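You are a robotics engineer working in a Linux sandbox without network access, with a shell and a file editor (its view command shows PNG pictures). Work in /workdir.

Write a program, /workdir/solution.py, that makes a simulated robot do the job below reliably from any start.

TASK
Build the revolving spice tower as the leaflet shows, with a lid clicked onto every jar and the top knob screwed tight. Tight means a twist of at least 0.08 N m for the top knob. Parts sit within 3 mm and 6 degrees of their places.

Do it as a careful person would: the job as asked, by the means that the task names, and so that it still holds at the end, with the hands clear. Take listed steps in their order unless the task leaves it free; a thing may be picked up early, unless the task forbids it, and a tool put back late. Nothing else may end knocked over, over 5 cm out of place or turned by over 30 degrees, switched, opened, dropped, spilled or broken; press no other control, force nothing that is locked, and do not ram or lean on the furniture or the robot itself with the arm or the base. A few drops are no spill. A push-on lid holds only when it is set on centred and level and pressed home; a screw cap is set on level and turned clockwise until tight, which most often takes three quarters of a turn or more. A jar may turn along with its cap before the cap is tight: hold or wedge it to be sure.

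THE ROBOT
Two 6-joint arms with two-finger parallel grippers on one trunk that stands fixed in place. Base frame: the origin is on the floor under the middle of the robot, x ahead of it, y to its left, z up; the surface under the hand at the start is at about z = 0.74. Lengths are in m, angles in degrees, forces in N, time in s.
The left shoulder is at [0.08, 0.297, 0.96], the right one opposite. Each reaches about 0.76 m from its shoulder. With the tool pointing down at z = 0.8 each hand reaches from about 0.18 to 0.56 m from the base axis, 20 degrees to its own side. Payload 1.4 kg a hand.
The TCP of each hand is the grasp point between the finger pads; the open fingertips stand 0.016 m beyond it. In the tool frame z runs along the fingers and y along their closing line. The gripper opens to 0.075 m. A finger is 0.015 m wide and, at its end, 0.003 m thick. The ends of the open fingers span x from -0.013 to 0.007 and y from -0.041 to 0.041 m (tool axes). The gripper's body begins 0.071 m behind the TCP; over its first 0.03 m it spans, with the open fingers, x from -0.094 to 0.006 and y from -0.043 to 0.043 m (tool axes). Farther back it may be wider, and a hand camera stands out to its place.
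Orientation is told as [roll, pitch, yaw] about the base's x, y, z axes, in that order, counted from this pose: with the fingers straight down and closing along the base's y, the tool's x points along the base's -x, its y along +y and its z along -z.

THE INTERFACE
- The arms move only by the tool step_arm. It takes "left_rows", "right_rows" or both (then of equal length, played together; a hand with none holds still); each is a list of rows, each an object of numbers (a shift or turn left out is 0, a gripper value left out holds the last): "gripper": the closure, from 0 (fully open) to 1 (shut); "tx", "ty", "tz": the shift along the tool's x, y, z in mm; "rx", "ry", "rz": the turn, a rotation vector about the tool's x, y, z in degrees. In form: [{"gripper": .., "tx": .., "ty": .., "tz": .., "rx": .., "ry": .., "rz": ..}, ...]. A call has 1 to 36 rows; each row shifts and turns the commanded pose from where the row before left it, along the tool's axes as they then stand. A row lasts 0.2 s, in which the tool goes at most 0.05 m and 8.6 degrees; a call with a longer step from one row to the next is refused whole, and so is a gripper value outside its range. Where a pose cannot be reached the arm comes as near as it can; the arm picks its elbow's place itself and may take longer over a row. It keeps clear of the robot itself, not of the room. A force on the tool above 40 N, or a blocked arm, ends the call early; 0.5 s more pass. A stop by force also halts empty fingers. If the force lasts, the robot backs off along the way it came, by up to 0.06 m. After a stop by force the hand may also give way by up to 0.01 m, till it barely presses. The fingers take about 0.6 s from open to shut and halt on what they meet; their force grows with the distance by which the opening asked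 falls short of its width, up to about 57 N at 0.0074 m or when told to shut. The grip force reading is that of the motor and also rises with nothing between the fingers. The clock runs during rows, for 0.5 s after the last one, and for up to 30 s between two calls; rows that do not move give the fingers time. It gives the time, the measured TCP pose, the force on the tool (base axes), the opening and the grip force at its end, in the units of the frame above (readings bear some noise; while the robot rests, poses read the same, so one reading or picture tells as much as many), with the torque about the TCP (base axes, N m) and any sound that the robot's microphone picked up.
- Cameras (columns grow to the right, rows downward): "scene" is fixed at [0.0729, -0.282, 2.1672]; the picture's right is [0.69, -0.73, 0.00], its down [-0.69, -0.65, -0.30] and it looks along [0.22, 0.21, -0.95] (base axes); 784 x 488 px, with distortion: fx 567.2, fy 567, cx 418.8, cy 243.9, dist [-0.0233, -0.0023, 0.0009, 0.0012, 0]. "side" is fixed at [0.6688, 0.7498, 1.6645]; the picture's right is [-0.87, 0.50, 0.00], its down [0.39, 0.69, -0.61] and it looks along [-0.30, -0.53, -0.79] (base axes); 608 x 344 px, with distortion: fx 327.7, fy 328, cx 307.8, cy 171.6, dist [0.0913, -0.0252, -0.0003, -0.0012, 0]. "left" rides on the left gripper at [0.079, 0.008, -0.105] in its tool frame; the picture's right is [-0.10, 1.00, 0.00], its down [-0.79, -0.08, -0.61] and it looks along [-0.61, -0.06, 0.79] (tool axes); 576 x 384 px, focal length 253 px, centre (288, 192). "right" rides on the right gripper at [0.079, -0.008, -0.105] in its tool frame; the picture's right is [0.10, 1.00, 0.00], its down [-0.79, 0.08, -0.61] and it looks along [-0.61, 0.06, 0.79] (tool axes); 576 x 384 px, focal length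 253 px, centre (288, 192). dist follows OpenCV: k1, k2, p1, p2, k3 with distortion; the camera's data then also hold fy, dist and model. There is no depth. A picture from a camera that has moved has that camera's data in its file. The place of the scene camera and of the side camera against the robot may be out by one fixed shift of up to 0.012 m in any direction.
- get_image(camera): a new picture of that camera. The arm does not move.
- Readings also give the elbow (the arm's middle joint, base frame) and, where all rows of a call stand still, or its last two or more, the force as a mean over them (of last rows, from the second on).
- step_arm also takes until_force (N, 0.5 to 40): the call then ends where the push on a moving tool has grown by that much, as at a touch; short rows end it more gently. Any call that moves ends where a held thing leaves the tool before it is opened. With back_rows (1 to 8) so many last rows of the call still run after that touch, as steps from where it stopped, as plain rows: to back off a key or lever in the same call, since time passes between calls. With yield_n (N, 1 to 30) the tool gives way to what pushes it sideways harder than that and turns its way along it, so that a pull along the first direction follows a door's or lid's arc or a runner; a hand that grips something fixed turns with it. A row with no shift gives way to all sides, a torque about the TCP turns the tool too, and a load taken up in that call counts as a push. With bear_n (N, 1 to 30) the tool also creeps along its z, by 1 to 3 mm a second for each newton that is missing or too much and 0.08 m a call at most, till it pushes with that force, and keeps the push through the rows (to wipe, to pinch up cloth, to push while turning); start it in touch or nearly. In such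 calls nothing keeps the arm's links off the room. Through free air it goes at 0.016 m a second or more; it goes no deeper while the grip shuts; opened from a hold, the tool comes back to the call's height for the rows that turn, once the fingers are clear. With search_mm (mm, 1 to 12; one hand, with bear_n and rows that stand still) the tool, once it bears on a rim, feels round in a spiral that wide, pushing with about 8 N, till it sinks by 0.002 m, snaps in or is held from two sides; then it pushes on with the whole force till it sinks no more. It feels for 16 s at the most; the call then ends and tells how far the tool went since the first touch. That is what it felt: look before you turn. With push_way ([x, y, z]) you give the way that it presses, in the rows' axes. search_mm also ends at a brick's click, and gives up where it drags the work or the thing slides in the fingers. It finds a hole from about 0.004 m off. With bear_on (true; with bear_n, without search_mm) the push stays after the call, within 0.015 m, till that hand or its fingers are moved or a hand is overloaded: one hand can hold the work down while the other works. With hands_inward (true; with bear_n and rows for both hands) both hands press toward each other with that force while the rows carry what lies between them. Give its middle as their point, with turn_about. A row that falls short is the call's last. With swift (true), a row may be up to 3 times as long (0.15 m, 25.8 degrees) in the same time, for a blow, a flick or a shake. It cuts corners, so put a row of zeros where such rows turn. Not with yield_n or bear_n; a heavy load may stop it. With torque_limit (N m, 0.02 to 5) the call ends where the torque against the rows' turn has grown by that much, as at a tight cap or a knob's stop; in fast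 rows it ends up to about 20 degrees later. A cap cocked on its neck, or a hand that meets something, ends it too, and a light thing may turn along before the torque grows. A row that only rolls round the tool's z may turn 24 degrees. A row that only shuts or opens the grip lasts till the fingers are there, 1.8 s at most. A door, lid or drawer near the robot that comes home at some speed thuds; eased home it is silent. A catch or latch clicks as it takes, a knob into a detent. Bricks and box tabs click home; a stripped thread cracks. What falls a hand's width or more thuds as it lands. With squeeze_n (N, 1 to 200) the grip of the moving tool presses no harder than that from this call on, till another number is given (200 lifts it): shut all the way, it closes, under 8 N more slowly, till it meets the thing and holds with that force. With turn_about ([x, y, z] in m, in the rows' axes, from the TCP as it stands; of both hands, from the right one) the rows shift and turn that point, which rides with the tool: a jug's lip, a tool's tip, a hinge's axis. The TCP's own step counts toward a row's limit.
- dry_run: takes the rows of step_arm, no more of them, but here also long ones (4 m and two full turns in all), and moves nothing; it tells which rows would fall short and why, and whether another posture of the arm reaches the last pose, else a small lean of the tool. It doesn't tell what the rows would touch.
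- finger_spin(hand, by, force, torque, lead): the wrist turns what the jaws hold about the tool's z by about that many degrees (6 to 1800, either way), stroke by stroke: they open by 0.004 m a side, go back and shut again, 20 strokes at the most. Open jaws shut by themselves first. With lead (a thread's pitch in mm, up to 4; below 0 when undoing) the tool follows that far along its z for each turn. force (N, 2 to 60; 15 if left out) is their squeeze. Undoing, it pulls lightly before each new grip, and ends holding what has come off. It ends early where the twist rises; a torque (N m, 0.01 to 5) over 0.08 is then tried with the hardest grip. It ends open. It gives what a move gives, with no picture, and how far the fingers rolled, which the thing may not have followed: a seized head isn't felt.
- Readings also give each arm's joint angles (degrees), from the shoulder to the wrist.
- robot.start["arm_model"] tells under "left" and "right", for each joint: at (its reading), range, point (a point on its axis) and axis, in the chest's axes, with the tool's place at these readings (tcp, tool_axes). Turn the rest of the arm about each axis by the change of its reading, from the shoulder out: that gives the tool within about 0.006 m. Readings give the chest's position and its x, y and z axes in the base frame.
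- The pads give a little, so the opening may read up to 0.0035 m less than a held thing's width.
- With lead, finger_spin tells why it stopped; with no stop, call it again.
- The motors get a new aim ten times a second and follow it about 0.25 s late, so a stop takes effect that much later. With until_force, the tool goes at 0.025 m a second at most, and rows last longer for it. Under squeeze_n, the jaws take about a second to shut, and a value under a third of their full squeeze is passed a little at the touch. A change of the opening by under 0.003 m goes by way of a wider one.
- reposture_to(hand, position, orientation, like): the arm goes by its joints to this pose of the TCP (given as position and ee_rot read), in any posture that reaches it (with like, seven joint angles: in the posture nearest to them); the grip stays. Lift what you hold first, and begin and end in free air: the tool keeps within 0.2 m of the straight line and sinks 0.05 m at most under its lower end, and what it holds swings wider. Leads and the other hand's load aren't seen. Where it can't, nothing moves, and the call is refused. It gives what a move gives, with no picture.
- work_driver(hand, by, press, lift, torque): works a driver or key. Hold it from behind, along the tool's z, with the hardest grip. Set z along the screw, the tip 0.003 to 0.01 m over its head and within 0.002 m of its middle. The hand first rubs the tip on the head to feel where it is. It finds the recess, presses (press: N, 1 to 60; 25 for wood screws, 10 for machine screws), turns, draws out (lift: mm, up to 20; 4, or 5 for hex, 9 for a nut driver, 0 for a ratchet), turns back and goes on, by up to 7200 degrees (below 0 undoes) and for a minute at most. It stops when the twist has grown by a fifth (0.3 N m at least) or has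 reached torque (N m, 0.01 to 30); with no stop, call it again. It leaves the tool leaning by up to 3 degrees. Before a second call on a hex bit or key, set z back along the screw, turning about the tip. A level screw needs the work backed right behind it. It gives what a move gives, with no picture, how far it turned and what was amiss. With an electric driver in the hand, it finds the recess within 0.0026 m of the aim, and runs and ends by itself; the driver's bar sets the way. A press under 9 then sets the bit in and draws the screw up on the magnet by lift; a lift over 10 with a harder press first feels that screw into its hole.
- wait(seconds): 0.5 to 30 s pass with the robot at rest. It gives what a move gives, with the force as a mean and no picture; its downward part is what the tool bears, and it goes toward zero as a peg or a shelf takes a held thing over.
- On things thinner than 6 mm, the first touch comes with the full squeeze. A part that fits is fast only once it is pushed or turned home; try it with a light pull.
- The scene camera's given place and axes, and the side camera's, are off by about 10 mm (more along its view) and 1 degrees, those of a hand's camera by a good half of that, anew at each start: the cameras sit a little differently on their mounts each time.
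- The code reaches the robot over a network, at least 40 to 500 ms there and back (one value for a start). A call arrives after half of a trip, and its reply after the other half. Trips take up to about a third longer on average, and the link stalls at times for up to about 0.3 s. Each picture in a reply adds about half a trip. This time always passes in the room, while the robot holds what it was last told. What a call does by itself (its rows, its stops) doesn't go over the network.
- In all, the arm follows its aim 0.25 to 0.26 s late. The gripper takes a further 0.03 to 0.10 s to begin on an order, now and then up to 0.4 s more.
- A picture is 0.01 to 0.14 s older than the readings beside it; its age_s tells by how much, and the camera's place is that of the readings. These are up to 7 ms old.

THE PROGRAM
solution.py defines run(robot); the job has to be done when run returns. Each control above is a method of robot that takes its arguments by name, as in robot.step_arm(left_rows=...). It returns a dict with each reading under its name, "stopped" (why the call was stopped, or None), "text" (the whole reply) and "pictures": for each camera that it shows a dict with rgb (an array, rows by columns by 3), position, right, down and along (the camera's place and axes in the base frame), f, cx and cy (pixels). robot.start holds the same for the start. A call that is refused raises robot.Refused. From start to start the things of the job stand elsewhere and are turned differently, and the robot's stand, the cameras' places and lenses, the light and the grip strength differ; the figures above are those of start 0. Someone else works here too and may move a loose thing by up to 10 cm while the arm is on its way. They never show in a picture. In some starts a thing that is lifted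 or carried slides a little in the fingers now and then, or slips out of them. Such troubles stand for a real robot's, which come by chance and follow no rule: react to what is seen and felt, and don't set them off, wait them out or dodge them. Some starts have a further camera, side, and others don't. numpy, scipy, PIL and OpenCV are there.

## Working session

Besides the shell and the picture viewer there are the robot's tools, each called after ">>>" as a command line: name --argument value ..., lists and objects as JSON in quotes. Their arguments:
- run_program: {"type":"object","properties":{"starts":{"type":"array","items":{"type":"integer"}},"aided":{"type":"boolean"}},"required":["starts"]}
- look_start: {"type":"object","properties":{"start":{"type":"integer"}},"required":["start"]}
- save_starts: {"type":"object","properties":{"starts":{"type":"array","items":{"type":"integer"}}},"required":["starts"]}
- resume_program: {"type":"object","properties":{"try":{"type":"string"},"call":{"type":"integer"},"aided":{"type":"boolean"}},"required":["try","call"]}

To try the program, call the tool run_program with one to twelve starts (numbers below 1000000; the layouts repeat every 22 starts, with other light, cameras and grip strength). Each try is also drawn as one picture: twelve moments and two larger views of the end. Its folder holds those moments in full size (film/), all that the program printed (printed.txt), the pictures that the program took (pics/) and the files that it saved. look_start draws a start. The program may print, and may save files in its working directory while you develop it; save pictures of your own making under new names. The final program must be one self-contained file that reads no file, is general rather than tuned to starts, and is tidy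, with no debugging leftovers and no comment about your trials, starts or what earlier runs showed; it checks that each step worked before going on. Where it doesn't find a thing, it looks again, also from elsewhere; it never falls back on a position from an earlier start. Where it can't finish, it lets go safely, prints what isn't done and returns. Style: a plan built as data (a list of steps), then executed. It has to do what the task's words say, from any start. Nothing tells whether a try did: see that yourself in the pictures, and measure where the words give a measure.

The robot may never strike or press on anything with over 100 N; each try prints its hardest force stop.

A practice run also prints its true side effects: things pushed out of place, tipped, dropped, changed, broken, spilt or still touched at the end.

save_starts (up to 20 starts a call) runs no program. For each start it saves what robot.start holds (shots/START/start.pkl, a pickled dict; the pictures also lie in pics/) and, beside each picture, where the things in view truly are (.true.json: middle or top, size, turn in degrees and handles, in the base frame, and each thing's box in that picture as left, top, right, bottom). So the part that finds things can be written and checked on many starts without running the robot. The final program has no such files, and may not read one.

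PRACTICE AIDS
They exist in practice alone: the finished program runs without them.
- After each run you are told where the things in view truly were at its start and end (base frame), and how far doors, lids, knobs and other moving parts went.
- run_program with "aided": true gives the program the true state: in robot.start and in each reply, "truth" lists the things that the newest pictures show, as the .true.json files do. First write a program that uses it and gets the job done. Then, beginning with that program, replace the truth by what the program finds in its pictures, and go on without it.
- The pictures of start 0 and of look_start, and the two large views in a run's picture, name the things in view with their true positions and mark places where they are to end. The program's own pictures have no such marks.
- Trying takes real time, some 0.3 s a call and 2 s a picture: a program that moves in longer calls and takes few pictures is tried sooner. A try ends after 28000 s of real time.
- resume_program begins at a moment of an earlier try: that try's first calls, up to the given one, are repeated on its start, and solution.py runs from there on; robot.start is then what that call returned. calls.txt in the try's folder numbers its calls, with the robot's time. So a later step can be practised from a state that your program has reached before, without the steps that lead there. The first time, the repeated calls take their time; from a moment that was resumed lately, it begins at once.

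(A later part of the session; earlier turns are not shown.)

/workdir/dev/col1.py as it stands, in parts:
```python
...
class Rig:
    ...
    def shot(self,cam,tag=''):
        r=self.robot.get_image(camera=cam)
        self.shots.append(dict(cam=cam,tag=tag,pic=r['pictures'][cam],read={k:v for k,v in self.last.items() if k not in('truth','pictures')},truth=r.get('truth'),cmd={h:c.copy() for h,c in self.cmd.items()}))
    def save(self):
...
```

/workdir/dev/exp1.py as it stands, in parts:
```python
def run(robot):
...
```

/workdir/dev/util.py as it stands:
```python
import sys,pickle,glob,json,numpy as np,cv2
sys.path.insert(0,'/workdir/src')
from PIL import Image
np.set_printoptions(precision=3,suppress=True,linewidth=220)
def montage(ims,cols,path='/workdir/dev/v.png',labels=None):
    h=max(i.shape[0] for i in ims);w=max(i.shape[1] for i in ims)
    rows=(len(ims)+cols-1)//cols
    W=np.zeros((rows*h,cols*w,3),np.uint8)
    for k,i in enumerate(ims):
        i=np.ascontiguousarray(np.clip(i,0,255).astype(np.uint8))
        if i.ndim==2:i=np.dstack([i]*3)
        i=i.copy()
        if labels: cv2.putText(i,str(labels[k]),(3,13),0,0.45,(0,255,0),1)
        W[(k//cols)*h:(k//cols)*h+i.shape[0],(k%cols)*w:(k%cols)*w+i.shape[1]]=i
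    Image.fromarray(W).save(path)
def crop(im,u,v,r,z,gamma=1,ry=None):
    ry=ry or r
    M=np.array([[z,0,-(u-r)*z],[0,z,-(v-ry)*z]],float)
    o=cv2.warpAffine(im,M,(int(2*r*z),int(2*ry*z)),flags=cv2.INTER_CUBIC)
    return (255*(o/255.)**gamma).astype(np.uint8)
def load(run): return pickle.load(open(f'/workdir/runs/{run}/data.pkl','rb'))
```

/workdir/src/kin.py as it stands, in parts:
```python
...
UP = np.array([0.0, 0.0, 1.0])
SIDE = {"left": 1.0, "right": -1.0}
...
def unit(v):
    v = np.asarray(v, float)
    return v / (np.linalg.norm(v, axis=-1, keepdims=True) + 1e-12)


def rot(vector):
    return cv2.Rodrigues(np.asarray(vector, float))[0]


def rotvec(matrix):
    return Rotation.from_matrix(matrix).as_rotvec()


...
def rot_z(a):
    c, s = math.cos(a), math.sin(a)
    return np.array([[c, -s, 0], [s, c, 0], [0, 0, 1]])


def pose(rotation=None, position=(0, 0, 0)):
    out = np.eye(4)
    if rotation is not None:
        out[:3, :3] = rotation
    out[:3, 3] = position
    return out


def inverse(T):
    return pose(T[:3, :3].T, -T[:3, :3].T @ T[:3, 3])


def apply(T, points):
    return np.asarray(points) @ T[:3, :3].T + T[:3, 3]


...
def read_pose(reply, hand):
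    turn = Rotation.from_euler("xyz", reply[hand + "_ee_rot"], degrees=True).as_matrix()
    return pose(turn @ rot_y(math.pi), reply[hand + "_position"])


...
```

View /workdir/dev/v.png

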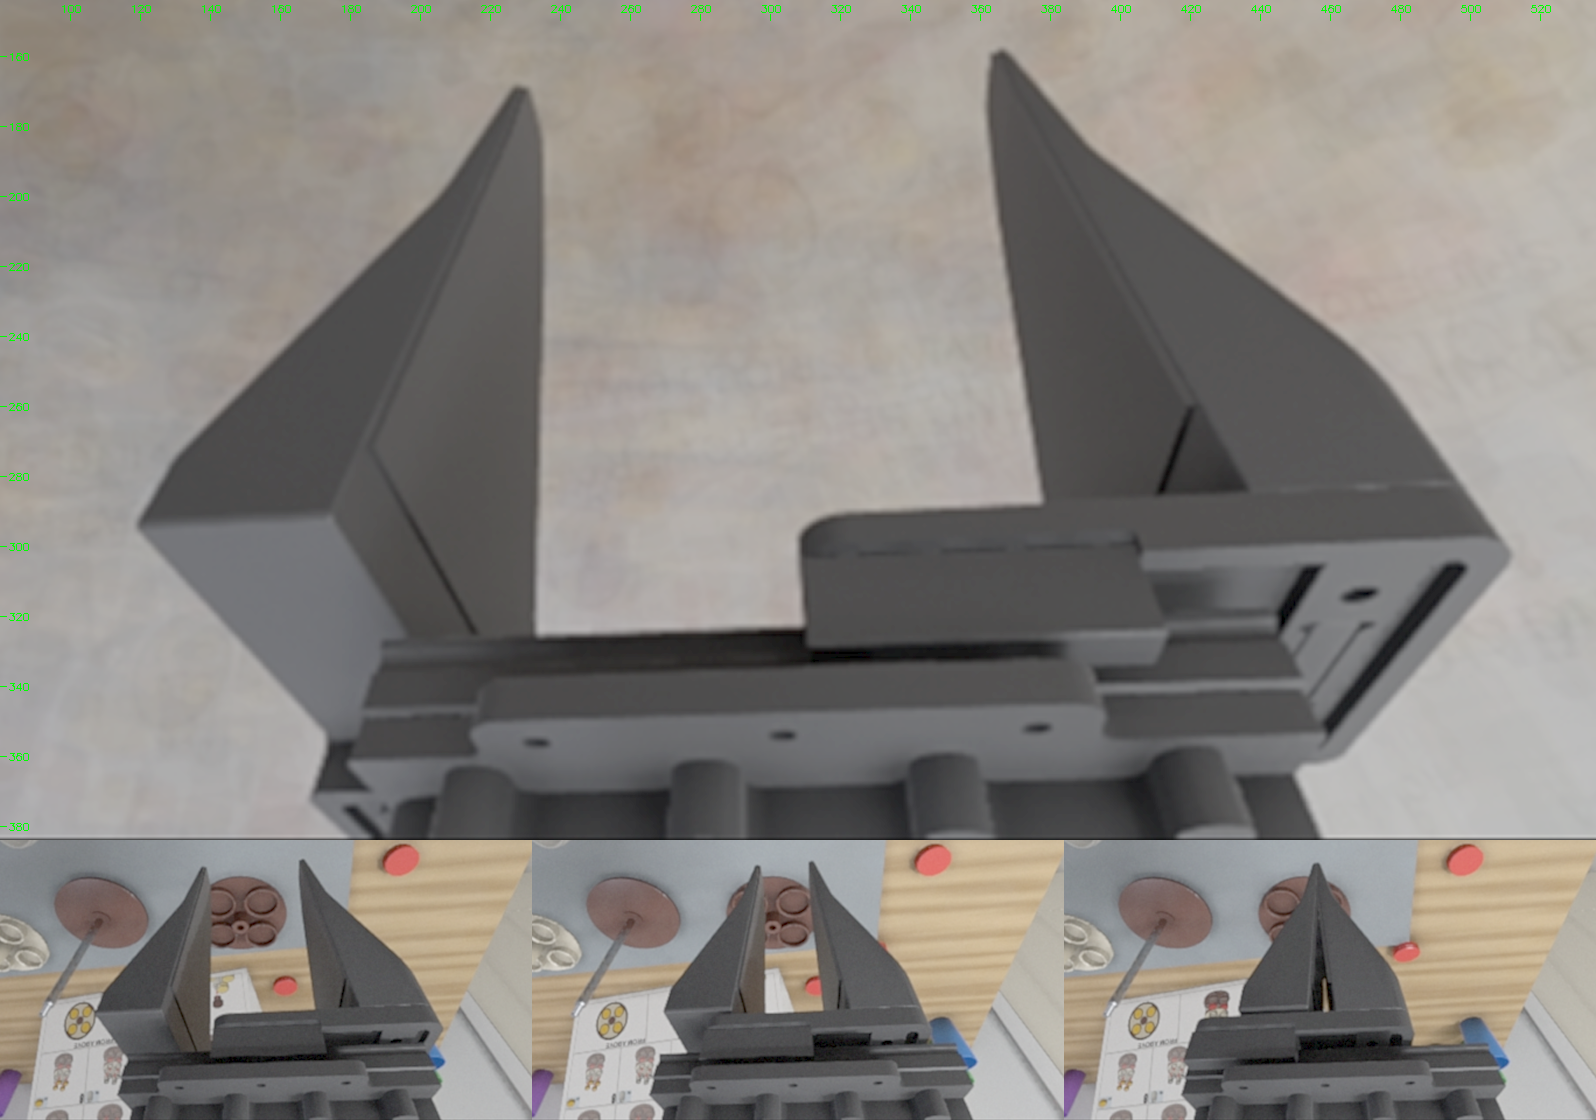

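View /workdir/dev/v2.png

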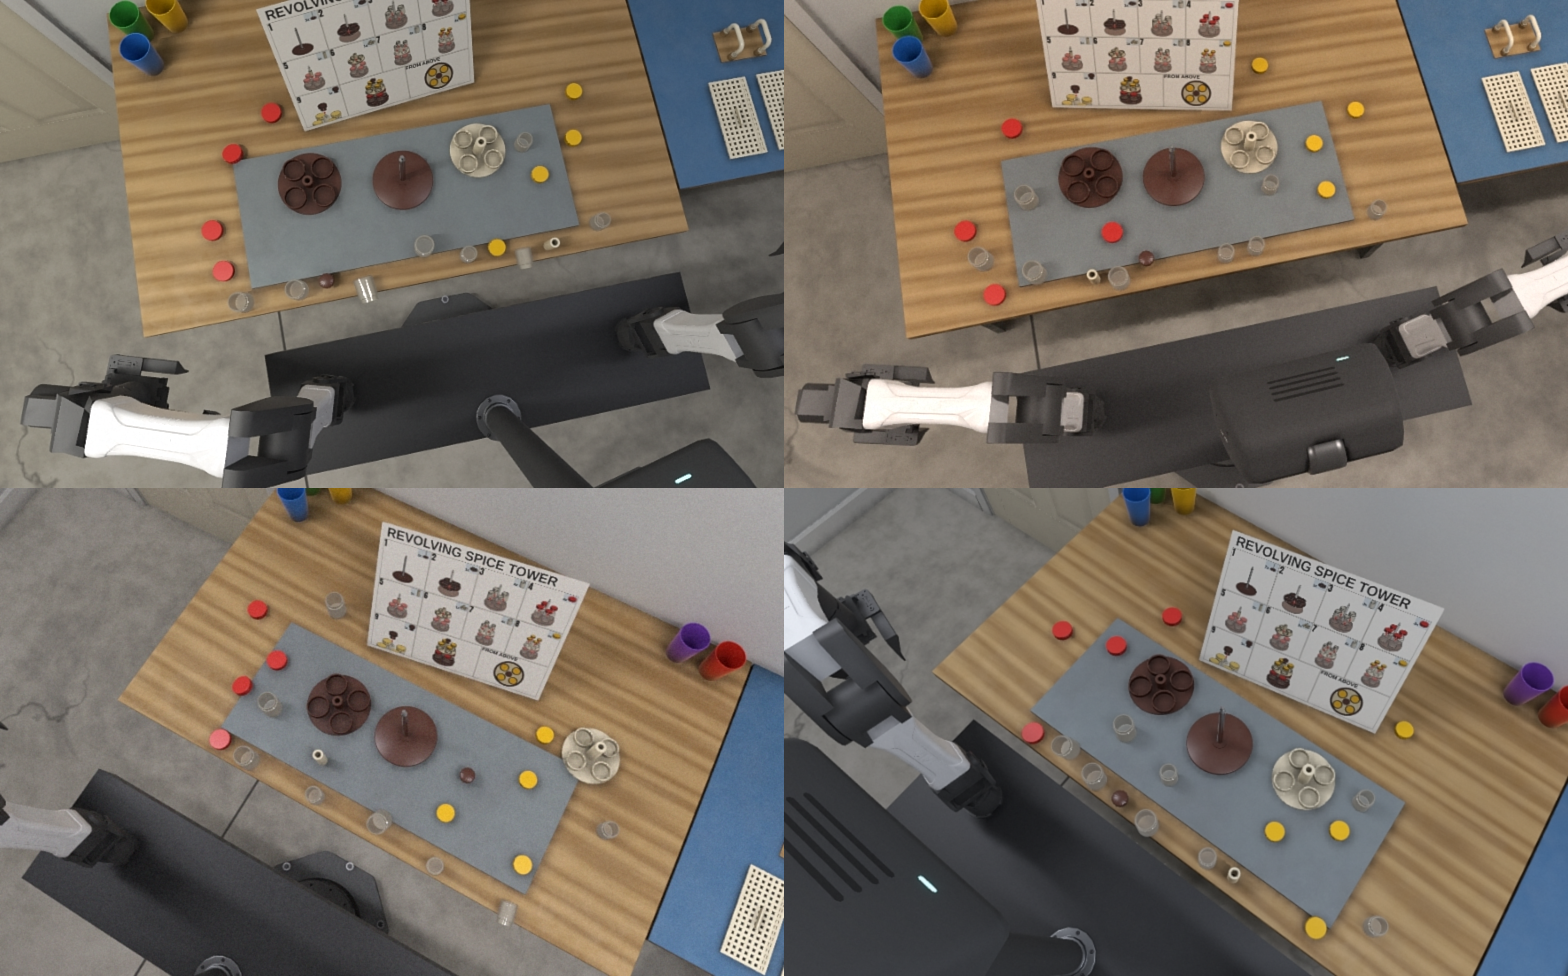

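```bash
cd /workdir/dev; cat > gripfit.py <<'E'
from util import *
from kin import *
from scipy.optimize import least_squares
from scipy.ndimage import map_coordinates
F=253.4;C=np.array([287.5,191.5])
def mount_of(p,rd,h):
    return inverse(read_pose(rd,h))@pose(np.array([p['right'],p['down'],p['along']]).T,p['position'])
M=np.diag([1,-1,1,1.]);MC=np.diag([-1,1,1,1.])
cams=[]
def add(h,X,ims,name):
    u,_,vt=np.linalg.svd(X[:3,:3]);X[:3,:3]=u@vt
    if h=='right': X=M@X@MC; ims=[(i[:,::-1],g) for i,g in ims]
    cams.append(dict(X=X,ims=[(cv2.GaussianBlur(i.astype(np.float32).mean(2),(0,0),0.6),g) for i,g in ims],name=name,d=np.zeros(6)))
done=set()
for r in ['004_start1']+sorted(x.split('/')[-2] for x in glob.glob('/workdir/runs/00[45]_*/data.pkl')):
    s=int(r.split('start')[1])
    if s in done: continue
    d=load(r);done.add(s)
    for h in SIDE:
        S=[x for x in d['shots'] if x['cam']==h]
        m=np.mean([x['pic']['rgb'] for x in S if x['read'][h+'_finger_gap']>0.0745],0)
        ims=[(m,0.075)]+[(x['pic']['rgb'],{0.045:.045,0.023:.0225,0.022:.0225,0.0:0}[x['read'][h+'_finger_gap']]) for x in S if x['tag']=='grip']
        add(h,mount_of(d['start']['pictures'][h],d['start'],h),ims,(s,h))
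for s in range(22):
    if s in done: continue
    st=pickle.load(open(f'../shots/{s}/start.pkl','rb'))
    for h in SIDE: add(h,mount_of(st['pictures'][h],st,h),[(st['pictures'][h]['rgb'],0.075)],(s,h))
def proj(X,P):
    p=apply(inverse(X),P);return p[...,:2]/p[...,2:]*F+C
def cam(c,d=None):
    d=c['d'] if d is None else d
    return pose(rot(d[3:])@c['X'][:3,:3],c['X'][:3,3]+d[:3])
c=cams[0]
c['d'][:3]=least_squares(lambda t:(proj(cam(c,np.r_[t,0,0,0]),np.array([[-.001,-.039,.016],[-.001,.039,.016]]))-[[228.5,168.5],[365.5,158]]).ravel(),np.zeros(3)).x
print(c['d'])
X0=cam(c)
# finger, p0,p1, plane axis, value, min gap
segs=[(-1,(227.5,168.7),(229.5,168.7),2,.016,.01),(-1,(225,171),(209,195),0,.003,0),(-1,(200,207),(133,273),0,.005,0),(-1,(127.5,280),(121,290),0,.005,.04),(-1,(123,299),(170,351),2,-.071,.07),(-1,(234.5,192),(233,280),1,-.0375,.04),(-1,(231.5,172),(233.7,183),1,-.0375,.04),
(1,(364.5,158),(366.5,158),2,.016,.01),(1,(369,161),(387,182),0,.003,0),(1,(397,191),(464,241.5),0,.005,0),(1,(476,255),(506,293),0,.005,0),(1,(507,309),(465,356),2,-.076,.07),(1,(363.3,182),(376,272),1,.0375,.04),(1,(362.5,162),(362,172),1,.0375,.04),(1,(324,290.5),(366,288.4),0,.005,.07),(1,(308.3,301),(309.3,313),0,.005,.07),(0,(240,326),(290,324),2,-.073,.07)]
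def back(uv,ax,val):
    d=X0[:3,:3]@np.r_[(np.array(uv)-C)/F,1];return X0[:3,3]+d*(val-X0[ax,3])/d[ax]
E0=np.array([[back(s[1],s[3],s[4]),back(s[2],s[3],s[4])] for s in segs]);E=E0.copy()
idx=[];fr=[]
for k,s in enumerate(segs):
    n=int(np.clip(np.linalg.norm(np.subtract(s[1],s[2]))/5,2,10));idx+=[k]*n;fr+=list(np.linspace(0,1,n))
idx=np.array(idx);fr=np.array(fr)[:,None];fin=np.array([s[0] for s in segs])[idx];mg=np.array([s[5] for s in segs])[idx]
def pts(E,g): return E[idx,0]*(1-fr)+E[idx,1]*fr+np.outer(fin,[0,1,0])*(g-.075)/2
def normals(X,E,g):
    P=pts(E,g);t=unit(proj(X,P+1e-4*unit(E[idx,1]-E[idx,0]))-proj(X,P));return np.c_[t[:,1],-t[:,0]]
def samp(im,uv): return map_coordinates(im,[uv[...,1],uv[...,0]],order=1,mode='nearest')
n=normals(X0,E,.075);u=proj(X0,pts(E,.075));im=c['ims'][0][0]
sg=samp(im,u+2*n)-samp(im,u-2*n);ssg=np.array([np.sign(sg[idx==k].sum()) for k in range(len(segs))]);sg=ssg[idx][:,None]
def coarse(c):
    im=np.log(c['ims'][0][0]+15);n=normals(c['X'],E,.075)*sg;P=pts(E,.075);t=np.zeros(3)
    for step,N,w in((.002,9,5),(.0007,4,2.5)):
        G=t+np.stack(np.meshgrid(*[np.arange(-N,N+1)*step]*3),-1).reshape(-1,3)
        u=proj(c['X'],P[None]-G[:,None]);sc=np.clip(samp(im,u+w*n)-samp(im,u-w*n),-.3,.4).mean(1);t=G[sc.argmax()]
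    c['d']=np.r_[t,0,0,0]
def measure(c,R):
    out=[];X=cam(c)
    for im,g in c['ims']:
        u=proj(X,pts(E,g));n=normals(X,E,g)*sg;o=np.arange(-R,R+.01,.25)
        U=u[:,None]+o[None,:,None]*n[:,None];gr=samp(im,U+.7*n[:,None])-samp(im,U-.7*n[:,None])
        k=gr.argmax(1);w=np.clip(gr-.5*gr.max(1)[:,None],0,None)*(abs(o[None]-o[k][:,None])<2);off=(w*o).sum(1)/(w.sum(1)+1e-9)
        ok=(gr.max(1)>10)&(mg<=g)&(abs(off)<R-.7)&(u[:,1]<380)&(u[:,0]>3)&(u[:,0]<572)
        out.append((g,ok,u+off[:,None]*n,n))
    return out
def res(c,d,E):
    X=cam(c,d);return np.concatenate([((proj(X,pts(E,g))-u)*n).sum(1)[ok] for g,ok,u,n in c['obs']])
def solve(cs,R,its=4):
    global E
    for c in cs:c['obs']=measure(c,R)
    ne=E.size;N=ne+6*len(cs)
    for it in range(its):
        H=np.zeros((N,N));b=np.zeros(N);w=np.full(E.shape,1/.01**2);w[[0,7],:,2]=1/.0003**2
        H[range(ne),range(ne)]+=w.ravel();b[:ne]+=(w*(E-E0)).ravel();allr=[]
        for i,c in enumerate(cs):
            r=res(c,c['d'],E);J=np.array([(res(c,c['d'],E+1e-6*e.reshape(E.shape))-r)/1e-6 for e in np.eye(ne)]+[(res(c,c['d']+1e-6*e,E)-r)/1e-6 for e in np.eye(6)]).T
            W=1/(1+(r/(R/8))**2)/.3**2;ii=np.r_[np.arange(ne),ne+6*i+np.arange(6)]
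            H[np.ix_(ii,ii)]+=J.T@(J*W[:,None]);b[ii]+=J.T@(W*r);p=1/np.r_[[.005]*3,[.01]*3]**2;H[ii[ne:],ii[ne:]]+=p;b[ii[ne:]]+=p*c['d'];c['rms']=np.median(abs(r));allr+=list(r)
        x=-np.linalg.solve(H,b);E=E+x[:ne].reshape(E.shape)
        for i,c in enumerate(cs):c['d']=c['d']+x[ne+6*i:ne+6*i+6]
    print(len(cs),R,np.median(np.abs(allr)),len(allr))
solve(cams[:1],8);solve(cams[:1],4)
for c in cams[1:8]:coarse(c)
solve(cams[:8],8);solve(cams[:8],5)
for c in cams[8:]:coarse(c)
solve(cams,7);solve(cams,4);solve(cams,3)
D=np.array([np.r_[c['d'][:3]*1e3,np.degrees(c['d'][3:]),c['rms']] for c in cams]);print(D[:8]);print(D.mean(0),D.std(0),abs(D).max(0))
for s,e,k in zip(segs,E,ssg): 
    e=e if k>0 else e[::-1]
    print('   ',(s[0],int(s[5]*1000),*[tuple(float(round(v*1e3,1)) for v in p) for p in e]),',',sep='')
pickle.dump({c['name']:(cam(c) if c['name'][1]=='left' else M@cam(c)@MC) for c in cams},open('mounts.pkl','wb'))
E
time python3 gripfit.py
```

```text
Traceback (most recent call last):
  File "/workdir/dev/gripfit.py", line 22, in <module>
    ims=[(m,0.075)]+[(x['pic']['rgb'],{0.045:.045,0.023:.0225,0.022:.0225,0.0:0}[x['read'][h+'_finger_gap']]) for x in S if x['tag']=='grip']
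                                      ~~~~~~~~~~~~~~~~~~~~~~~~~~~~~~~~~~~~~~~~~~^^^^^^^^^^^^^^^^^^^^^^^^^^^^
KeyError: 0.0449

real	0m0.516s
user	0m0.551s
sys	0m0.111s
```

```bash
cd /workdir/dev; sed -i "s/{0.045:.045,0.023:.0225,0.022:.0225,0.0:0}\[x\['read'\]\[h+'_finger_gap'\]\]/x['read'][h+'_finger_gap']/" gripfit.py; time python3 gripfit.py; python3 - <<'E'
from util import *
for s in (1,9,6,3):
    d=load(f'004_start{s}'); print([x['read'][x['cam']+'_finger_gap'] for x in d['shots'][:14] if x['cam'] in('left','right')])
E
```

```text
[-0.005 -0.004 -0.003  0.     0.     0.   ]
1 8 0.1673544821852515 231
1 4 0.13996552141749158 240
8 8 0.3703924402650638 2024
8 5 0.2134813179109757 1081
44 7 0.17406172586230673 3737
44 4 0.14334040161664297 3470
44 3 0.10889162551136111 3756
[[ 0.825 -3.249 -3.088  0.525 -0.097 -0.287  0.188]
 [-6.556 -1.634 -2.715  0.336  0.398 -0.405  0.223]
 [ 1.739 -1.973 -7.526  0.046 -0.087 -0.315  0.168]
 [ 7.147 -4.034 -5.305 -0.124 -0.192 -0.876  0.213]
 [-0.046  3.192 -6.559 -0.295  0.439 -0.275  0.118]
 [10.908  0.715 -9.173  0.568  0.403  0.402  0.221]
 [-4.614 -3.713  4.992 -0.363 -0.085  0.337  0.129]
 [-3.913  0.57   1.131 -0.041  0.587 -0.248  0.169]]
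[-0.266  0.113 -0.486  0.02  -0.015 -0.232  0.124] [5.644 3.105 5.86  0.411 0.456 0.39  0.097] [12.369  7.217 13.776  0.866  1.84   1.02   0.666]
   (-1, 10, (-0.8, -39.6, 16.0), (-0.9, -38.4, 16.0)),
   (-1, 0, (4.4, -46.5, -18.9), (4.0, -50.0, 8.1)),
   (-1, 0, (-3.5, -70.8, -63.1), (4.2, -48.7, -20.4)),
   (-1, 40, (5.3, -62.1, -53.3), (6.1, -61.5, -49.7)),
   (-1, 70, (-12.6, -61.3, -62.1), (14.5, -61.5, -62.1)),
   (-1, 40, (-19.8, -37.4, -0.0), (-39.8, -38.6, -21.9)),
   (-1, 40, (-5.3, -43.2, 25.6), (-6.3, -37.8, 11.2)),
   (1, 10, (-2.7, 39.5, 16.0), (-1.3, 39.6, 16.0)),
   (1, 0, (5.8, 40.1, 16.2), (9.3, 43.5, -11.0)),
   (1, 0, (6.1, 47.5, -18.9), (7.4, 57.0, -45.0)),
   (1, 0, (-6.5, 46.2, -74.6), (1.7, 59.9, -83.4)),
   (1, 70, (10.4, 62.1, -69.1), (-20.0, 62.4, -68.9)),
   (1, 40, (-34.5, 39.0, -16.8), (-3.0, 36.8, 18.1)),
   (1, 40, (-5.1, 39.0, 12.8), (3.9, 36.8, 5.9)),
   (1, 70, (5.1, 13.4, -63.0), (5.9, 16.0, -63.6)),
   (1, 70, (13.2, 4.4, -70.5), (14.7, 4.7, -69.4)),
   (0, 70, (-1.5, -9.0, -70.2), (-1.1, -1.6, -70.3)),
[0.075, 0.075, 0.045, 0.045, 0.023, 0.023, 0.0, 0.0, 0.075, 0.075, 0.075, 0.075]
[0.075, 0.075, 0.0451, 0.0451, 0.023, 0.023, 0.0, 0.0, 0.075, 0.075, 0.075, 0.075]
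[0.075, 0.075, 0.045, 0.045, 0.023, 0.023, 0.0, 0.0, 0.075, 0.075, 0.075, 0.075]
[0.0749, 0.0749, 0.0449, 0.0449, 0.023, 0.023, 0.0, 0.0, 0.0749, 0.0749, 0.0749, 0.0749]
real	0m8.629s
user	0m13.227s
sys	0m0.363s
```

```bash
cd /workdir/dev; python3 - <<'E'
s=open('gripfit.py').read()
s=s.replace("""    X=cam(c,d);return np.concatenate([((proj(X,pts(E,g))-u)*n).sum(1)[ok] for g,ok,u,n in c['obs']])""",
"""    X=cam(c,d);r=[((proj(X,pts(E,g))-u)*normals(X,E,g)).sum(1)[ok] for g,ok,u,n in c['obs']]
    if c is cams[0]:
        r.append(((proj(X,E)-REF)*unit(REF[:,1]-REF[:,0])[:,None]).sum(2).ravel()*.3)
        for a,b in ((1,8),(2,9),(5,12),(6,13)):
            A=E[a]*[1,-1,1];r.append(np.cross(E[b]-A[0],unit(A[1]-A[0])).ravel()*300)
        r.append((E[0].mean(0)*[1,-1,1]-E[7].mean(0))*500)
    return np.concatenate(r)
REF=np.array([s[1:3] for s in segs],float)""")
s=s.replace("W=1/(1+(r/(R/8))**2)/.3**2;","W=1/(1+(r/(R/4))**2)/.3**2;W[sum(o[1].sum() for o in c['obs']):]=30;")
s=s.replace("solve(cams[:1],8);solve(cams[:1],4)","solve(cams[:1],10);solve(cams[:1],6);solve(cams[:1],4)")
s+="""
ims=[]
for c in cams[:2]+sorted(cams,key=lambda c:-c['rms'])[:1]:
  for im,g in c['ims']:
    o=np.dstack([im]*3).astype(np.uint8)
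    for u in proj(cam(c),pts(E,g))[mg<=g]: cv2.circle(o,(int(u[0]*16),int(u[1]*16)),16,(255,0,0),-1,cv2.LINE_AA,4)
    ims.append(o[130:])
montage(ims[:9],3)
"""
open('gripfit.py','w').write(s)
E
time python3 gripfit.py
```

```text
[-0.005 -0.004 -0.003  0.     0.     0.   ]
1 10 0.12595163808681833 299
1 6 0.13141894655768643 308
1 4 0.12917450367412026 309
8 8 0.38999841380804895 2094
8 5 0.33779676538590364 2082
44 7 0.16336114675939234 5778
44 4 0.13100683554638906 5786
44 3 0.12336117398407871 5769
[[ 0.925 -4.848 -2.565  0.173  0.073 -0.718  0.216]
 [-6.348 -2.579 -1.884  0.135  0.357 -0.657  0.369]
 [ 1.896 -2.443 -6.816 -0.103 -0.041 -0.347  0.276]
 [ 7.302 -5.182 -4.646 -0.341 -0.112 -1.165  0.345]
 [ 0.204  2.648 -5.796 -0.437  0.419 -0.342  0.244]
 [11.092 -0.11  -8.339  0.418  0.367  0.185  0.378]
 [-4.416 -4.459  5.815 -0.482 -0.115  0.113  0.281]
 [-3.696 -0.26   1.859 -0.208  0.597 -0.464  0.239]]
[-0.115 -0.544  0.334 -0.092 -0.005 -0.384  0.125] [5.418 3.201 6.027 0.384 0.345 0.377 0.085] [11.967  6.806 17.144  0.803  0.713  1.165  0.378]
   (-1, 10, (5.5, -39.4, 15.9), (5.2, -38.3, 15.9)),
   (-1, 0, (6.4, -43.7, -9.3), (6.6, -39.8, 11.6)),
   (-1, 0, (6.4, -61.2, -52.6), (6.3, -46.5, -17.2)),
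   (-1, 40, (5.6, -62.4, -59.1), (5.4, -62.5, -54.9)),
   (-1, 70, (-40.2, -61.1, -61.4), (3.3, -61.6, -61.3)),
   (-1, 40, (-8.9, -37.0, 11.9), (-43.0, -39.0, -25.0)),
   (-1, 40, (2.1, -37.8, 17.1), (-4.9, -37.3, 15.8)),
   (1, 10, (5.5, 38.4, 16.0), (5.7, 39.5, 16.0)),
   (1, 0, (7.2, 40.0, 11.0), (6.8, 43.6, -8.3)),
   (1, 0, (7.1, 45.6, -16.0), (7.4, 58.3, -47.2)),
   (1, 0, (5.6, 60.8, -51.6), (5.4, 61.0, -65.9)),
   (1, 70, (0.2, 62.1, -68.3), (-37.0, 62.4, -68.2)),
   (1, 40, (-42.2, 39.2, -24.8), (-8.1, 37.2, 12.3)),
   (1, 40, (-3.5, 37.6, 16.1), (2.7, 37.8, 16.9)),
   (1, 70, (6.6, 7.2, -63.1), (6.6, 20.3, -63.1)),
   (1, 70, (2.2, 2.1, -68.0), (2.4, 1.9, -64.2)),
   (0, 70, (-1.0, -20.2, -69.5), (-0.9, -4.2, -69.5)),
real	0m17.101s
user	0m29.986s
sys	0m0.275s
```

View /workdir/dev/v.png

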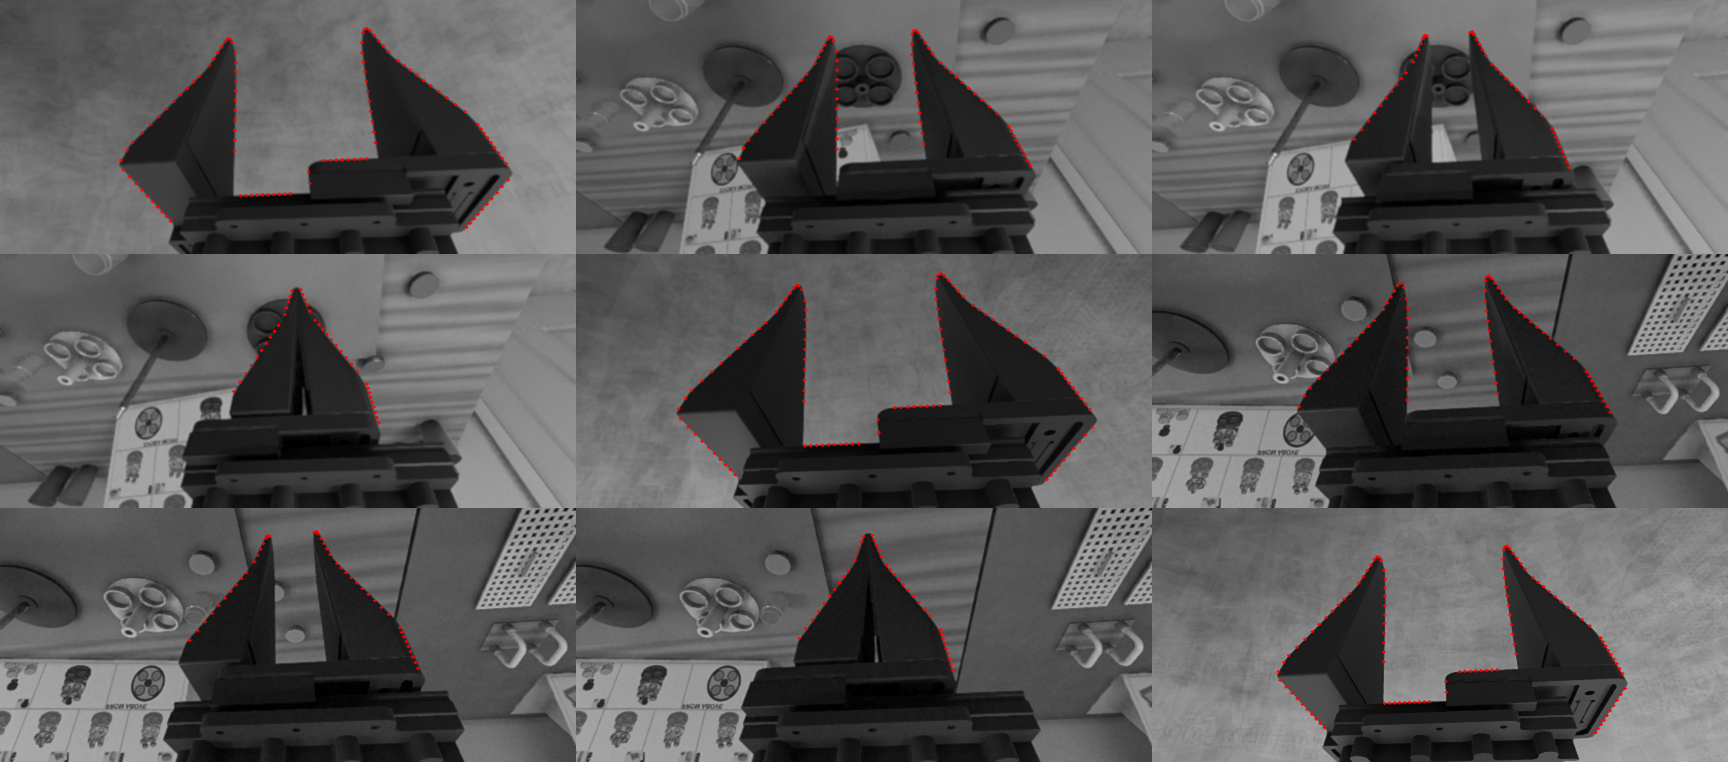

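```bash
cd /workdir; cat > src/shapes.py <<'E'

# ---------------------------------------------------------------- the parts

TABLE_Z, MAT_Z = 0.74, 0.749
MM = 0.001
GREY = np.array([1, 1, 1], np.float32) / 3


class Shape:
    """A part as upright tubes (x, y, outer radius, inner radius, bottom, top), given in mm.

    tint is the mix of red, green and blue in which the part is brighter than what is behind it.
    """

    def __init__(self, name, tint, tubes, clear=False):
        self.name, self.clear = name, clear
        self.tint = np.array(tint, np.float32)
        self.tubes = np.array(tubes, float) * MM
        self.radius = self.tubes[:, 2].max()
        self.height = self.tubes[:, 5].max()
        self.pockets = self.tubes[np.abs(self.tubes[:, :2]).sum(1) > 0]


def pockets(at, outer, inner, bottom, top):
    return [(at * x, at * y, outer, inner, bottom, top) for x, y in ((1, 0), (0, 1), (-1, 0), (0, -1))]


BROWN, CREAM, GLASS = (0.5, -0.8, -0.2), (0.6, 0.4, 0.0), (0.33, 0.33, 0.34)
FOOT = Shape("foot", BROWN, [(0, 0, 70, 0, 0, 8), (0, 0, 5, 0, 8, 168), (0, 0, 3, 0, 168, 178)])
LARGE_CAROUSEL = Shape("large carousel", BROWN,
                       [(0, 0, 73, 0, 0, 4), (0, 0, 11, 5.5, 4, 30)] + pockets(45, 25.5, 23, 4, 14))
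SMALL_CAROUSEL = Shape("small carousel", CREAM,
                       [(0, 0, 65, 0, 0, 4), (0, 0, 11, 5.5, 4, 62)] + pockets(42, 21.5, 19, 4, 14))
LARGE_JAR = Shape("large jar", GLASS, [(0, 0, 22, 0, 0, 47), (0, 0, 20.5, 18.5, 47, 55)], clear=True)
SMALL_JAR = Shape("small jar", GLASS, [(0, 0, 18, 0, 0, 38), (0, 0, 16.5, 14.5, 38, 46)], clear=True)
LARGE_LID = Shape("red lid", (0.7, -0.7, 0), [(0, 0, 23, 0, 0, 13)])
SMALL_LID = Shape("yellow lid", (0.2, 0.6, -0.7), [(0, 0, 19, 0, 0, 13)])
SPACER = Shape("spacer tube", (0.2, 0.4, 0.4), [(0, 0, 11, 6, 0, 55)])
KNOB = Shape("top knob", BROWN, [(0, 0, 9, 0, 0, 12), (0, 0, 15, 0, 12, 24)])
E
cat > src/vision.py <<'E'

# ---------------------------------------------------------------- pictures


def sample(image, uv):
    """Bilinear samples of an image at an array of pixel places."""
    flat = np.nan_to_num(np.asarray(uv, np.float32).reshape(-1, 2)).clip(-1e4, 1e4)
    count = len(flat)
    grid = np.zeros((count // 512 + 1) * 512 * 2, np.float32).reshape(-1, 2)
    grid[:count] = flat
    out = cv2.remap(image, grid.reshape(-1, 512, 2), None, cv2.INTER_LINEAR, borderMode=cv2.BORDER_REPLICATE)
    return out.reshape((-1,) + image.shape[2:])[:count].reshape(np.shape(uv)[:-1] + image.shape[2:])


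class View:
    """A picture with the best known pose T of its camera."""

    def __init__(self, camera, picture):
        self.camera = camera
        self.image = cv2.GaussianBlur(np.asarray(picture["rgb"], np.float32), (0, 0), 0.6)
        axes = np.array([picture["right"], picture["down"], picture["along"]], float).T
        self.T = self.given = pose(rot(rotvec(axes)), picture["position"])
        self.f = np.array([picture["f"], picture.get("fy", picture["f"])], float)
        self.centre = np.array([picture["cx"], picture["cy"]]) - 0.5
        self.dist = np.asarray(picture["dist"], float) if picture.get("dist") is not None else None
        self.free = np.zeros(self.image.shape[:2], np.float32)
        self.free[3:-3, 3:-3] = 1

    @property
    def eye(self):
        return self.T[:3, 3]

    def distort(self, xy):
        if self.dist is None:
            return xy
        k1, k2, p1, p2, k3 = self.dist
        x, y = xy[..., 0], xy[..., 1]
        r2 = np.minimum(x * x + y * y, 2.0)
        scale = 1 + r2 * (k1 + r2 * (k2 + r2 * k3))
        return np.stack([x * scale + 2 * p1 * x * y + p2 * (r2 + 2 * x * x),
                         y * scale + 2 * p2 * x * y + p1 * (r2 + 2 * y * y)], -1)

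    def project(self, points):
        p = (np.asarray(points) - self.eye) @ self.T[:3, :3]
        return self.distort(p[..., :2] / np.maximum(p[..., 2:], 1e-3)) * self.f + self.centre

    def rays(self, uv):
        seen = (np.asarray(uv, float) - self.centre) / self.f
        xy = seen
        for _ in range(5):
            xy = xy + seen - self.distort(xy)
        return unit(np.concatenate([xy, np.ones_like(xy[..., :1])], -1) @ self.T[:3, :3].T)

    def on_plane(self, uv, z):
        ray = self.rays(uv)
        return self.eye + ray * (z - self.eye[2]) / np.minimum(ray[..., 2:], -1e-3)

    def shows(self, uv):
        return sample(self.free, uv) > 0.99

    def normals(self, points, tangents):
        """Pixel places of edge points, and the normals to the left of their tangents."""
        uv = self.project(points)
        along = unit(self.project(points + 1e-5 * tangents) - uv)
        return uv, np.stack([along[..., 1], -along[..., 0]], -1)

    def slopes(self, points, normals):
        """How many pixels an edge moves along its normal for a metre along each base axis."""
        uv = self.project(points)
        return np.stack([((self.project(points + 1e-6 * e) - uv) * normals).sum(-1) for e in np.eye(3)], -1) * 1e6


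def hidden(shape, T, points, eye, pad=-0.0003):
    """Which of the points the part hides from the eye."""
    back = inverse(T)
    p = apply(back, points)[:, None, :]
    d = apply(back, eye) - p
    x, y, outer, inner, bottom, top = shape.tubes.T
    rise = np.where(np.abs(d[..., 2]) < 1e-9, 1e-9, d[..., 2])
    ta, tb = (bottom - pad - p[..., 2]) / rise, (top + pad - p[..., 2]) / rise
    t0, t1 = np.maximum(np.minimum(ta, tb), 0), np.minimum(np.maximum(ta, tb), 1)
    px, py, dx, dy = p[..., 0] - x, p[..., 1] - y, d[..., 0], d[..., 1]
    nearest = np.clip(-(px * dx + py * dy) / (dx * dx + dy * dy + 1e-12), t0, t1)
    r0, r1, least = (np.hypot(px + t * dx, py + t * dy) for t in (t0, t1, nearest))
    return ((t0 < t1) & (least < outer + pad) & (np.maximum(r0, r1) > inner - pad)).any(1)


def outline(shape, T, view, spacing=3.0):
    """The part's visible edges: points and tangents in its own frame, and which lie on its silhouette.

    On the silhouette the normal of View.normals points away from the part.
    """
    eye = apply(inverse(T), view.eye)
    step = spacing * np.linalg.norm(eye - UP * shape.height / 2) / view.f[0]
    points, tangents, tags = [], [], []
    for k, (x, y, outer, inner, bottom, top) in enumerate(shape.tubes):
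        for j, (radius, z) in enumerate(((outer, top), (outer, bottom), (inner, top), (inner, bottom))):
            if radius > 0:
                a = np.linspace(0, 2 * np.pi, int(np.clip(2 * np.pi * radius / step, 12, 120)), endpoint=False)
                points.append(np.c_[x + radius * np.cos(a), y + radius * np.sin(a), z + 0 * a])
                tangents.append(np.c_[-np.sin(a), np.cos(a), 0 * a])
                tags.append(np.full(len(a), 10 * k + j))
        away = math.hypot(eye[0] - x, eye[1] - y)
        if away > outer:
            count = int((top - bottom) * away / math.hypot(away, eye[2] - top) / step)
            z = bottom + (top - bottom) * (np.arange(count) + 0.5) / max(count, 1)
            for side in (-1, 1):
                a = math.atan2(eye[1] - y, eye[0] - x) + side * math.acos(outer / away)
                points.append(np.c_[x + outer * math.cos(a) + 0 * z, y + outer * math.sin(a) + 0 * z, z])
                tangents.append(np.tile(UP, (count, 1)))
                tags.append(np.full(count, 10 * k + 4))
    points, tangents, tags = np.vstack(points), np.vstack(tangents), np.concatenate(tags)
    keep = ~hidden(shape, np.eye(4), points, eye)
    points, tangents, tags = points[keep], tangents[keep], tags[keep]
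    aside = unit(np.cross(tangents, points - eye)) * step / spacing
    left, right = (hidden(shape, np.eye(4), eye + 3 * (points + s * aside - eye), eye, 0) for s in (1, -1))
    tangents[left & ~right] *= -1
    return points, tangents, left ^ right, tags


def find_edges(view, uv, normals, signed, tint, reach):
    """The offset along each normal to the likeliest edge, and that edge's contrast."""
    offsets = np.arange(-reach - 2, reach + 2.01, 0.5)
    profile = sample(view.image, uv[:, None] + offsets[None, :, None] * normals[:, None])
    drop = profile[:, :-4] - profile[:, 4:]
    offsets = offsets[2:-2]
    contrast = np.where(signed[:, None], drop @ tint, np.sqrt((drop * drop).mean(-1)))
    middle = contrast[:, 1:-1]
    peaks = (middle >= contrast[:, :-2]) & (middle > contrast[:, 2:])
    liking = np.sqrt(np.maximum(middle, 0)) * peaks * np.exp(-(offsets[1:-1] / reach) ** 2)
    rows, best = np.arange(len(uv)), liking.argmax(1) + 1
    a, b, c = (contrast[rows, best + k] for k in (-1, 0, 1))
    offset = offsets[best] + 0.25 * np.clip((a - c) / np.minimum(a - 2 * b + c, -1e-6), -1, 1)
    return offset, np.where(liking.max(1) > 0, b, 0)
E
cat > dev/lib.py <<'E'
from util import *
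import os
for f in os.environ.get('MODS','kin shapes vision').split():
    exec(compile(open(f'/workdir/src/{f}.py').read(),f'/workdir/src/{f}.py','exec'))
NAMES={'spice tower foot':FOOT,'large carousel':LARGE_CAROUSEL,'small carousel':SMALL_CAROUSEL,'large spice jar':LARGE_JAR,'small spice jar':SMALL_JAR,'large spice jar lid':LARGE_LID,'small spice jar lid':SMALL_LID,'spacer tube':SPACER,'top knob':KNOB}
def overlay(view,things,u,v,r,z,gamma=.7,ry=None,sp=None):
    ry=ry or r
    o=crop(view.image.clip(0,255).astype(np.uint8),u,v,r,z,gamma,ry)
    for sh,T in things:
        out=outline(sh,T,view,sp or 8/z);p,s=out[0],out[2]
        for w,k in zip(view.project(apply(T,p)),s):
            w=np.clip((w-[u-r,v-ry])*z,-9999,9999); cv2.circle(o,(int(w[0]*16),int(w[1]*16)),12,(0,255,0) if k else (0,255,255),-1,cv2.LINE_AA,4)
    return o
E
cat > dev/ba0.py <<'E'
from lib import *
from scipy.optimize import least_squares
def blobs(v):
    R,G,B=[v.image[...,i]+4 for i in range(3)];out=[]
    for sh,m in ((LARGE_LID,(R>2.0*G)&(R>100)),(SMALL_LID,(G>2.3*B)&(G>.62*R)&(R>100))):
        m=cv2.morphologyEx(m.astype(np.uint8),cv2.MORPH_OPEN,np.ones((3,3)))
        n,l,st,ce=cv2.connectedComponentsWithStats(m)
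        out+=[(sh,ce[i]) for i in range(1,n) if st[i,4]>60]
    return out
def gripmask(v,X,h):
    m=np.zeros(v.free.shape,np.uint8);T=v.T;v.T=X
    for s in(-1,1):
        P=np.array([(6,37,17),(6,41,17),(-8,37,14),(-8,41,14),(6,63,-52),(6,63,-70),(6,37,-70),(-90,37,-70),(-90,63,-70)])*[1e-3,s*1e-3,1e-3]
        cv2.fillConvexPoly(m,cv2.convexHull(v.project(P).astype(np.int32)),1)
    P=np.array([(7,63,-62),(7,-63,-62),(7,63,-130),(7,-63,-130)])*1e-3
    cv2.fillConvexPoly(m,cv2.convexHull(v.project(P).astype(np.int32)),1)
    v.T=T;v.free[cv2.dilate(m,np.ones((7,7)))>0]=0
def nudge(T,x): return pose(rot(x[3:])@T[:3,:3],T[:3,3]+x[:3])
def measure(v,k,things,reach):
    sh,T=things[k]
    if sh=='line':
        s=np.linspace(-T[3,0],T[3,0],40);p=np.c_[s,0*s,0*s];t=np.tile([1.,0,0],(40,1));sil=np.ones(40,bool);tag=np.zeros(40,int);tint=np.float32([-.7,0,.7])
        if apply(inverse(T),v.eye)[1]>0: return None
    else:
        if not v.shows(v.project(T[:3,3]+np.array([[1,0,0],[-1,0,0],[0,1,0],[0,-1,0]])*sh.radius)).any(): return None
        p,t,sil,tag=outline(sh,T,v);tint=sh.tint
        if sh is FOOT: sil=sil&(tag<10)
    P=apply(T,p);uv,n=v.normals(P,t@T[:3,:3].T);ok=v.shows(uv)
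    for j,(s2,T2) in enumerate(things):
        if j!=k and s2!='line' and (sh=='line' or np.linalg.norm(T2[:3,3]-T[:3,3])<.2): ok&=~hidden(s2,T2,P,v.eye,.002)
    if ok.sum()<8: return None
    off,c=find_edges(v,uv,n,sil,tint,reach);ok&=c>5
    if ok.sum()<8: return None
    return p[ok],(uv+off[:,None]*n)[ok],n[ok],tag[ok]
def lin(v,T,m):
    P=apply(T,m[0]);r=((v.project(P)-m[1])*m[2]).sum(1);g=v.slopes(P,m[2])
    return r,-np.c_[g,np.cross(P-v.eye,g)],np.c_[g,np.cross(P-T[:3,3],g)]
def setup(run):
    d=load(run);s=int(run.split('start')[1]);mounts=pickle.load(open('mounts.pkl','rb'))
    things=[];pri=[]
    for t in d['start']['truth']:
        if t['tilt']==0:
            things.append([NAMES[t['name']],pose(rot_z(np.radians(t['yaw']+45)),[*t['centre'][:2],t['foot_top_z'][0]])]);pri.append([.0003,.0003,.00005,1e-4,1e-4,.03 if 'carou' in t['name'] else 1e-4])
    views=[]
    for x in d['shots']:
        if x['tag']=='grip' or x['cam']=='side':continue
        v=View(x['cam'],x['pic']);v.shot=x
        if v.camera in SIDE:
            v.X=mounts[(s,v.camera)];v.tool=read_pose(x['read'],v.camera);v.T=v.tool@v.X;gripmask(v,v.X,v.camera)
        v.blobs=blobs(v);views.append(v)
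    def align(v):
        L=[(sh,T[:3,3]+UP*.008) for sh,T in things if sh in(LARGE_LID,SMALL_LID)];P=np.array([l[1] for l in L]);B=np.array([b[1] for b in v.blobs])
        if len(B)<3:return False
        same=np.array([[l[0] is b[0] for b in v.blobs] for l in L]);T0=v.T;best=None
        for i,j in zip(*np.nonzero(same)):
            w=np.cross(v.rays(B[j]),unit(P[i]-v.eye))
            if np.linalg.norm(w)>.2:continue
            x=np.r_[0,0,0,w]
            for th in(25,10,5):
                v.T=nudge(T0,x);D=np.linalg.norm(v.project(P)[:,None]-B,axis=2)+1e3*~same;ok=D.min(1)<th;k=D.argmin(1)
                def f(x): v.T=nudge(T0,x);return np.r_[(v.project(P[ok])-B[k[ok]]).ravel()/1.5,x[:3]/.01,x[3:]/.06]
                x=least_squares(f,x,loss='soft_l1').x
            c=-ok.sum()*6+(f(x)**2).sum();v.T=T0
            if best is None or c<best[0]:best=(c,x,ok.sum())
        if best is None or best[2]<3:return False
        v.T=nudge(T0,best[1]);return True
    sc=[v for v in views if v.camera=='scene'][0];align(sc)
    foot=things[0][1][:3,3]
    for sh,uv in sc.blobs:
        p=sc.on_plane(uv,.755)
        if sh is SMALL_LID and p[0]<foot[0]+.26 and not(p[0]>foot[0]+.16 and abs(p[1]-foot[1])<.2):
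            things.append([sh,pose(None,p-UP*.01)]);pri.append([.01,.01,.01,.1,.1,1e-4])
    R,G,B=[sc.image[...,i] for i in range(3)];c=sample(sc.image,sc.project(foot-[.09,0,0]))
    m=cv2.morphologyEx((R/B<c[0]/c[2]*1.15).astype(np.uint8),cv2.MORPH_OPEN,np.ones((5,5)));n,l=cv2.connectedComponents(m);u=sc.project(foot-[.09,0,0]).astype(int)
    P=sc.on_plane(np.argwhere(l==l[u[1],u[0]])[:,::-1],MAT_Z);rect=cv2.minAreaRect((P[:,:2]*1000).astype(np.float32));print(rect);bx=cv2.boxPoints(rect)/1000
    for a,b in zip(bx,np.roll(bx,1,0)):
        T=pose(rot_z(math.atan2(*(b-a)[::-1])),[*(a+b)/2,MAT_Z]);T[3,0]=np.linalg.norm(b-a)/2-.01
        things.append(['line',T]);pri.append([.003,.003,1e-5,1e-5,1e-5,.02])
    views=[v for v in views if v is sc or align(v)]
    return views,things,np.array(pri),[t[1].copy() for t in things]
def bundle(views,things,pri,T0,reach,use):
    nv=len(views);obs=[(i,k,m) for i,v in enumerate(views) for k in range(len(things)) if use(things[k][0]) and (m:=measure(v,k,things,reach))]
    for it in range(3):
        N=6*(nv+len(things));H=np.zeros((N,N));b=np.zeros(N);rs=[]
        for i,k,m in obs:
            r,Jc,Jo=lin(views[i],things[k][1],m);J=np.c_[Jc,Jo];w=1/(1+(r/(reach/4))**2)/.7**2;ii=np.r_[6*i:6*i+6,6*(nv+k):6*(nv+k)+6]
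            H[np.ix_(ii,ii)]+=J.T@(J*w[:,None]);b[ii]+=J.T@(w*r);rs+=list(r)
        for k,(sh,T) in enumerate(things):
            ii=np.arange(6)+6*(nv+k);H[ii,ii]+=1/pri[k]**2;b[ii]+=np.r_[T[:3,3]-T0[k][:3,3],rotvec(T[:3,:3]@T0[k][:3,:3].T)]/pri[k]**2
        ii=np.arange(6*nv);H[ii,ii]+=np.tile([1e5]*3+[1e4]*3,nv)
        x=-np.linalg.solve(H,b).reshape(-1,6)
        for v,dx in zip(views,x):v.T=nudge(v.T,dx)
        for t,dx in zip(things,x[nv:]):L=t[1][3,0];t[1]=nudge(t[1],dx);t[1][3,0]=L
    Cv=np.linalg.inv(H)
    for i,v in enumerate(views):v.cov=Cv[6*i:6*i+6,6*i:6*i+6]
    print(len(views),reach,len(rs),np.median(np.abs(rs)));return obs
if __name__=='__main__':
    views,things,pri,T0=setup('004_start9')
    for r in(6,4,3):bundle(views,things,pri,T0,r,lambda s:s in('line',LARGE_LID,SMALL_LID))
    ims=[]
    for sh in(FOOT,LARGE_CAROUSEL,SMALL_CAROUSEL,LARGE_JAR,SMALL_JAR,LARGE_LID,SMALL_LID,SPACER):
        c=sorted([(np.linalg.norm(v.eye-T[:3,3]),i,k) for i,v in enumerate(views) for k,(s,T) in enumerate(things) if s is sh and v.shows(v.project(apply(T,outline(s,T,v)[0]))).mean()>.9 and unit(v.eye-T[:3,3])[2]<.9])
        for dd,i,k in c[:2]:
            v=views[i];T=things[k][1];uv=v.project(apply(T,outline(sh,T,v)[0]));r=np.ptp(uv,axis=0).max()/2+6
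            ims.append(overlay(v,[things[k]],*(uv.max(0)+uv.min(0))/2,r,200/r))
    montage(ims,4)
E
cd dev; time python3 ba0.py
```

```text
((509.0070495605469, 40.2120361328125), (298.16015625, 756.39111328125), 0.12836119532585144)
35 6 5435 0.27371923734980114
35 4 5525 0.21334418463304816
35 3 5365 0.17578781542491684
real	0m4.166s
user	0m4.434s
sys	0m0.206s
```

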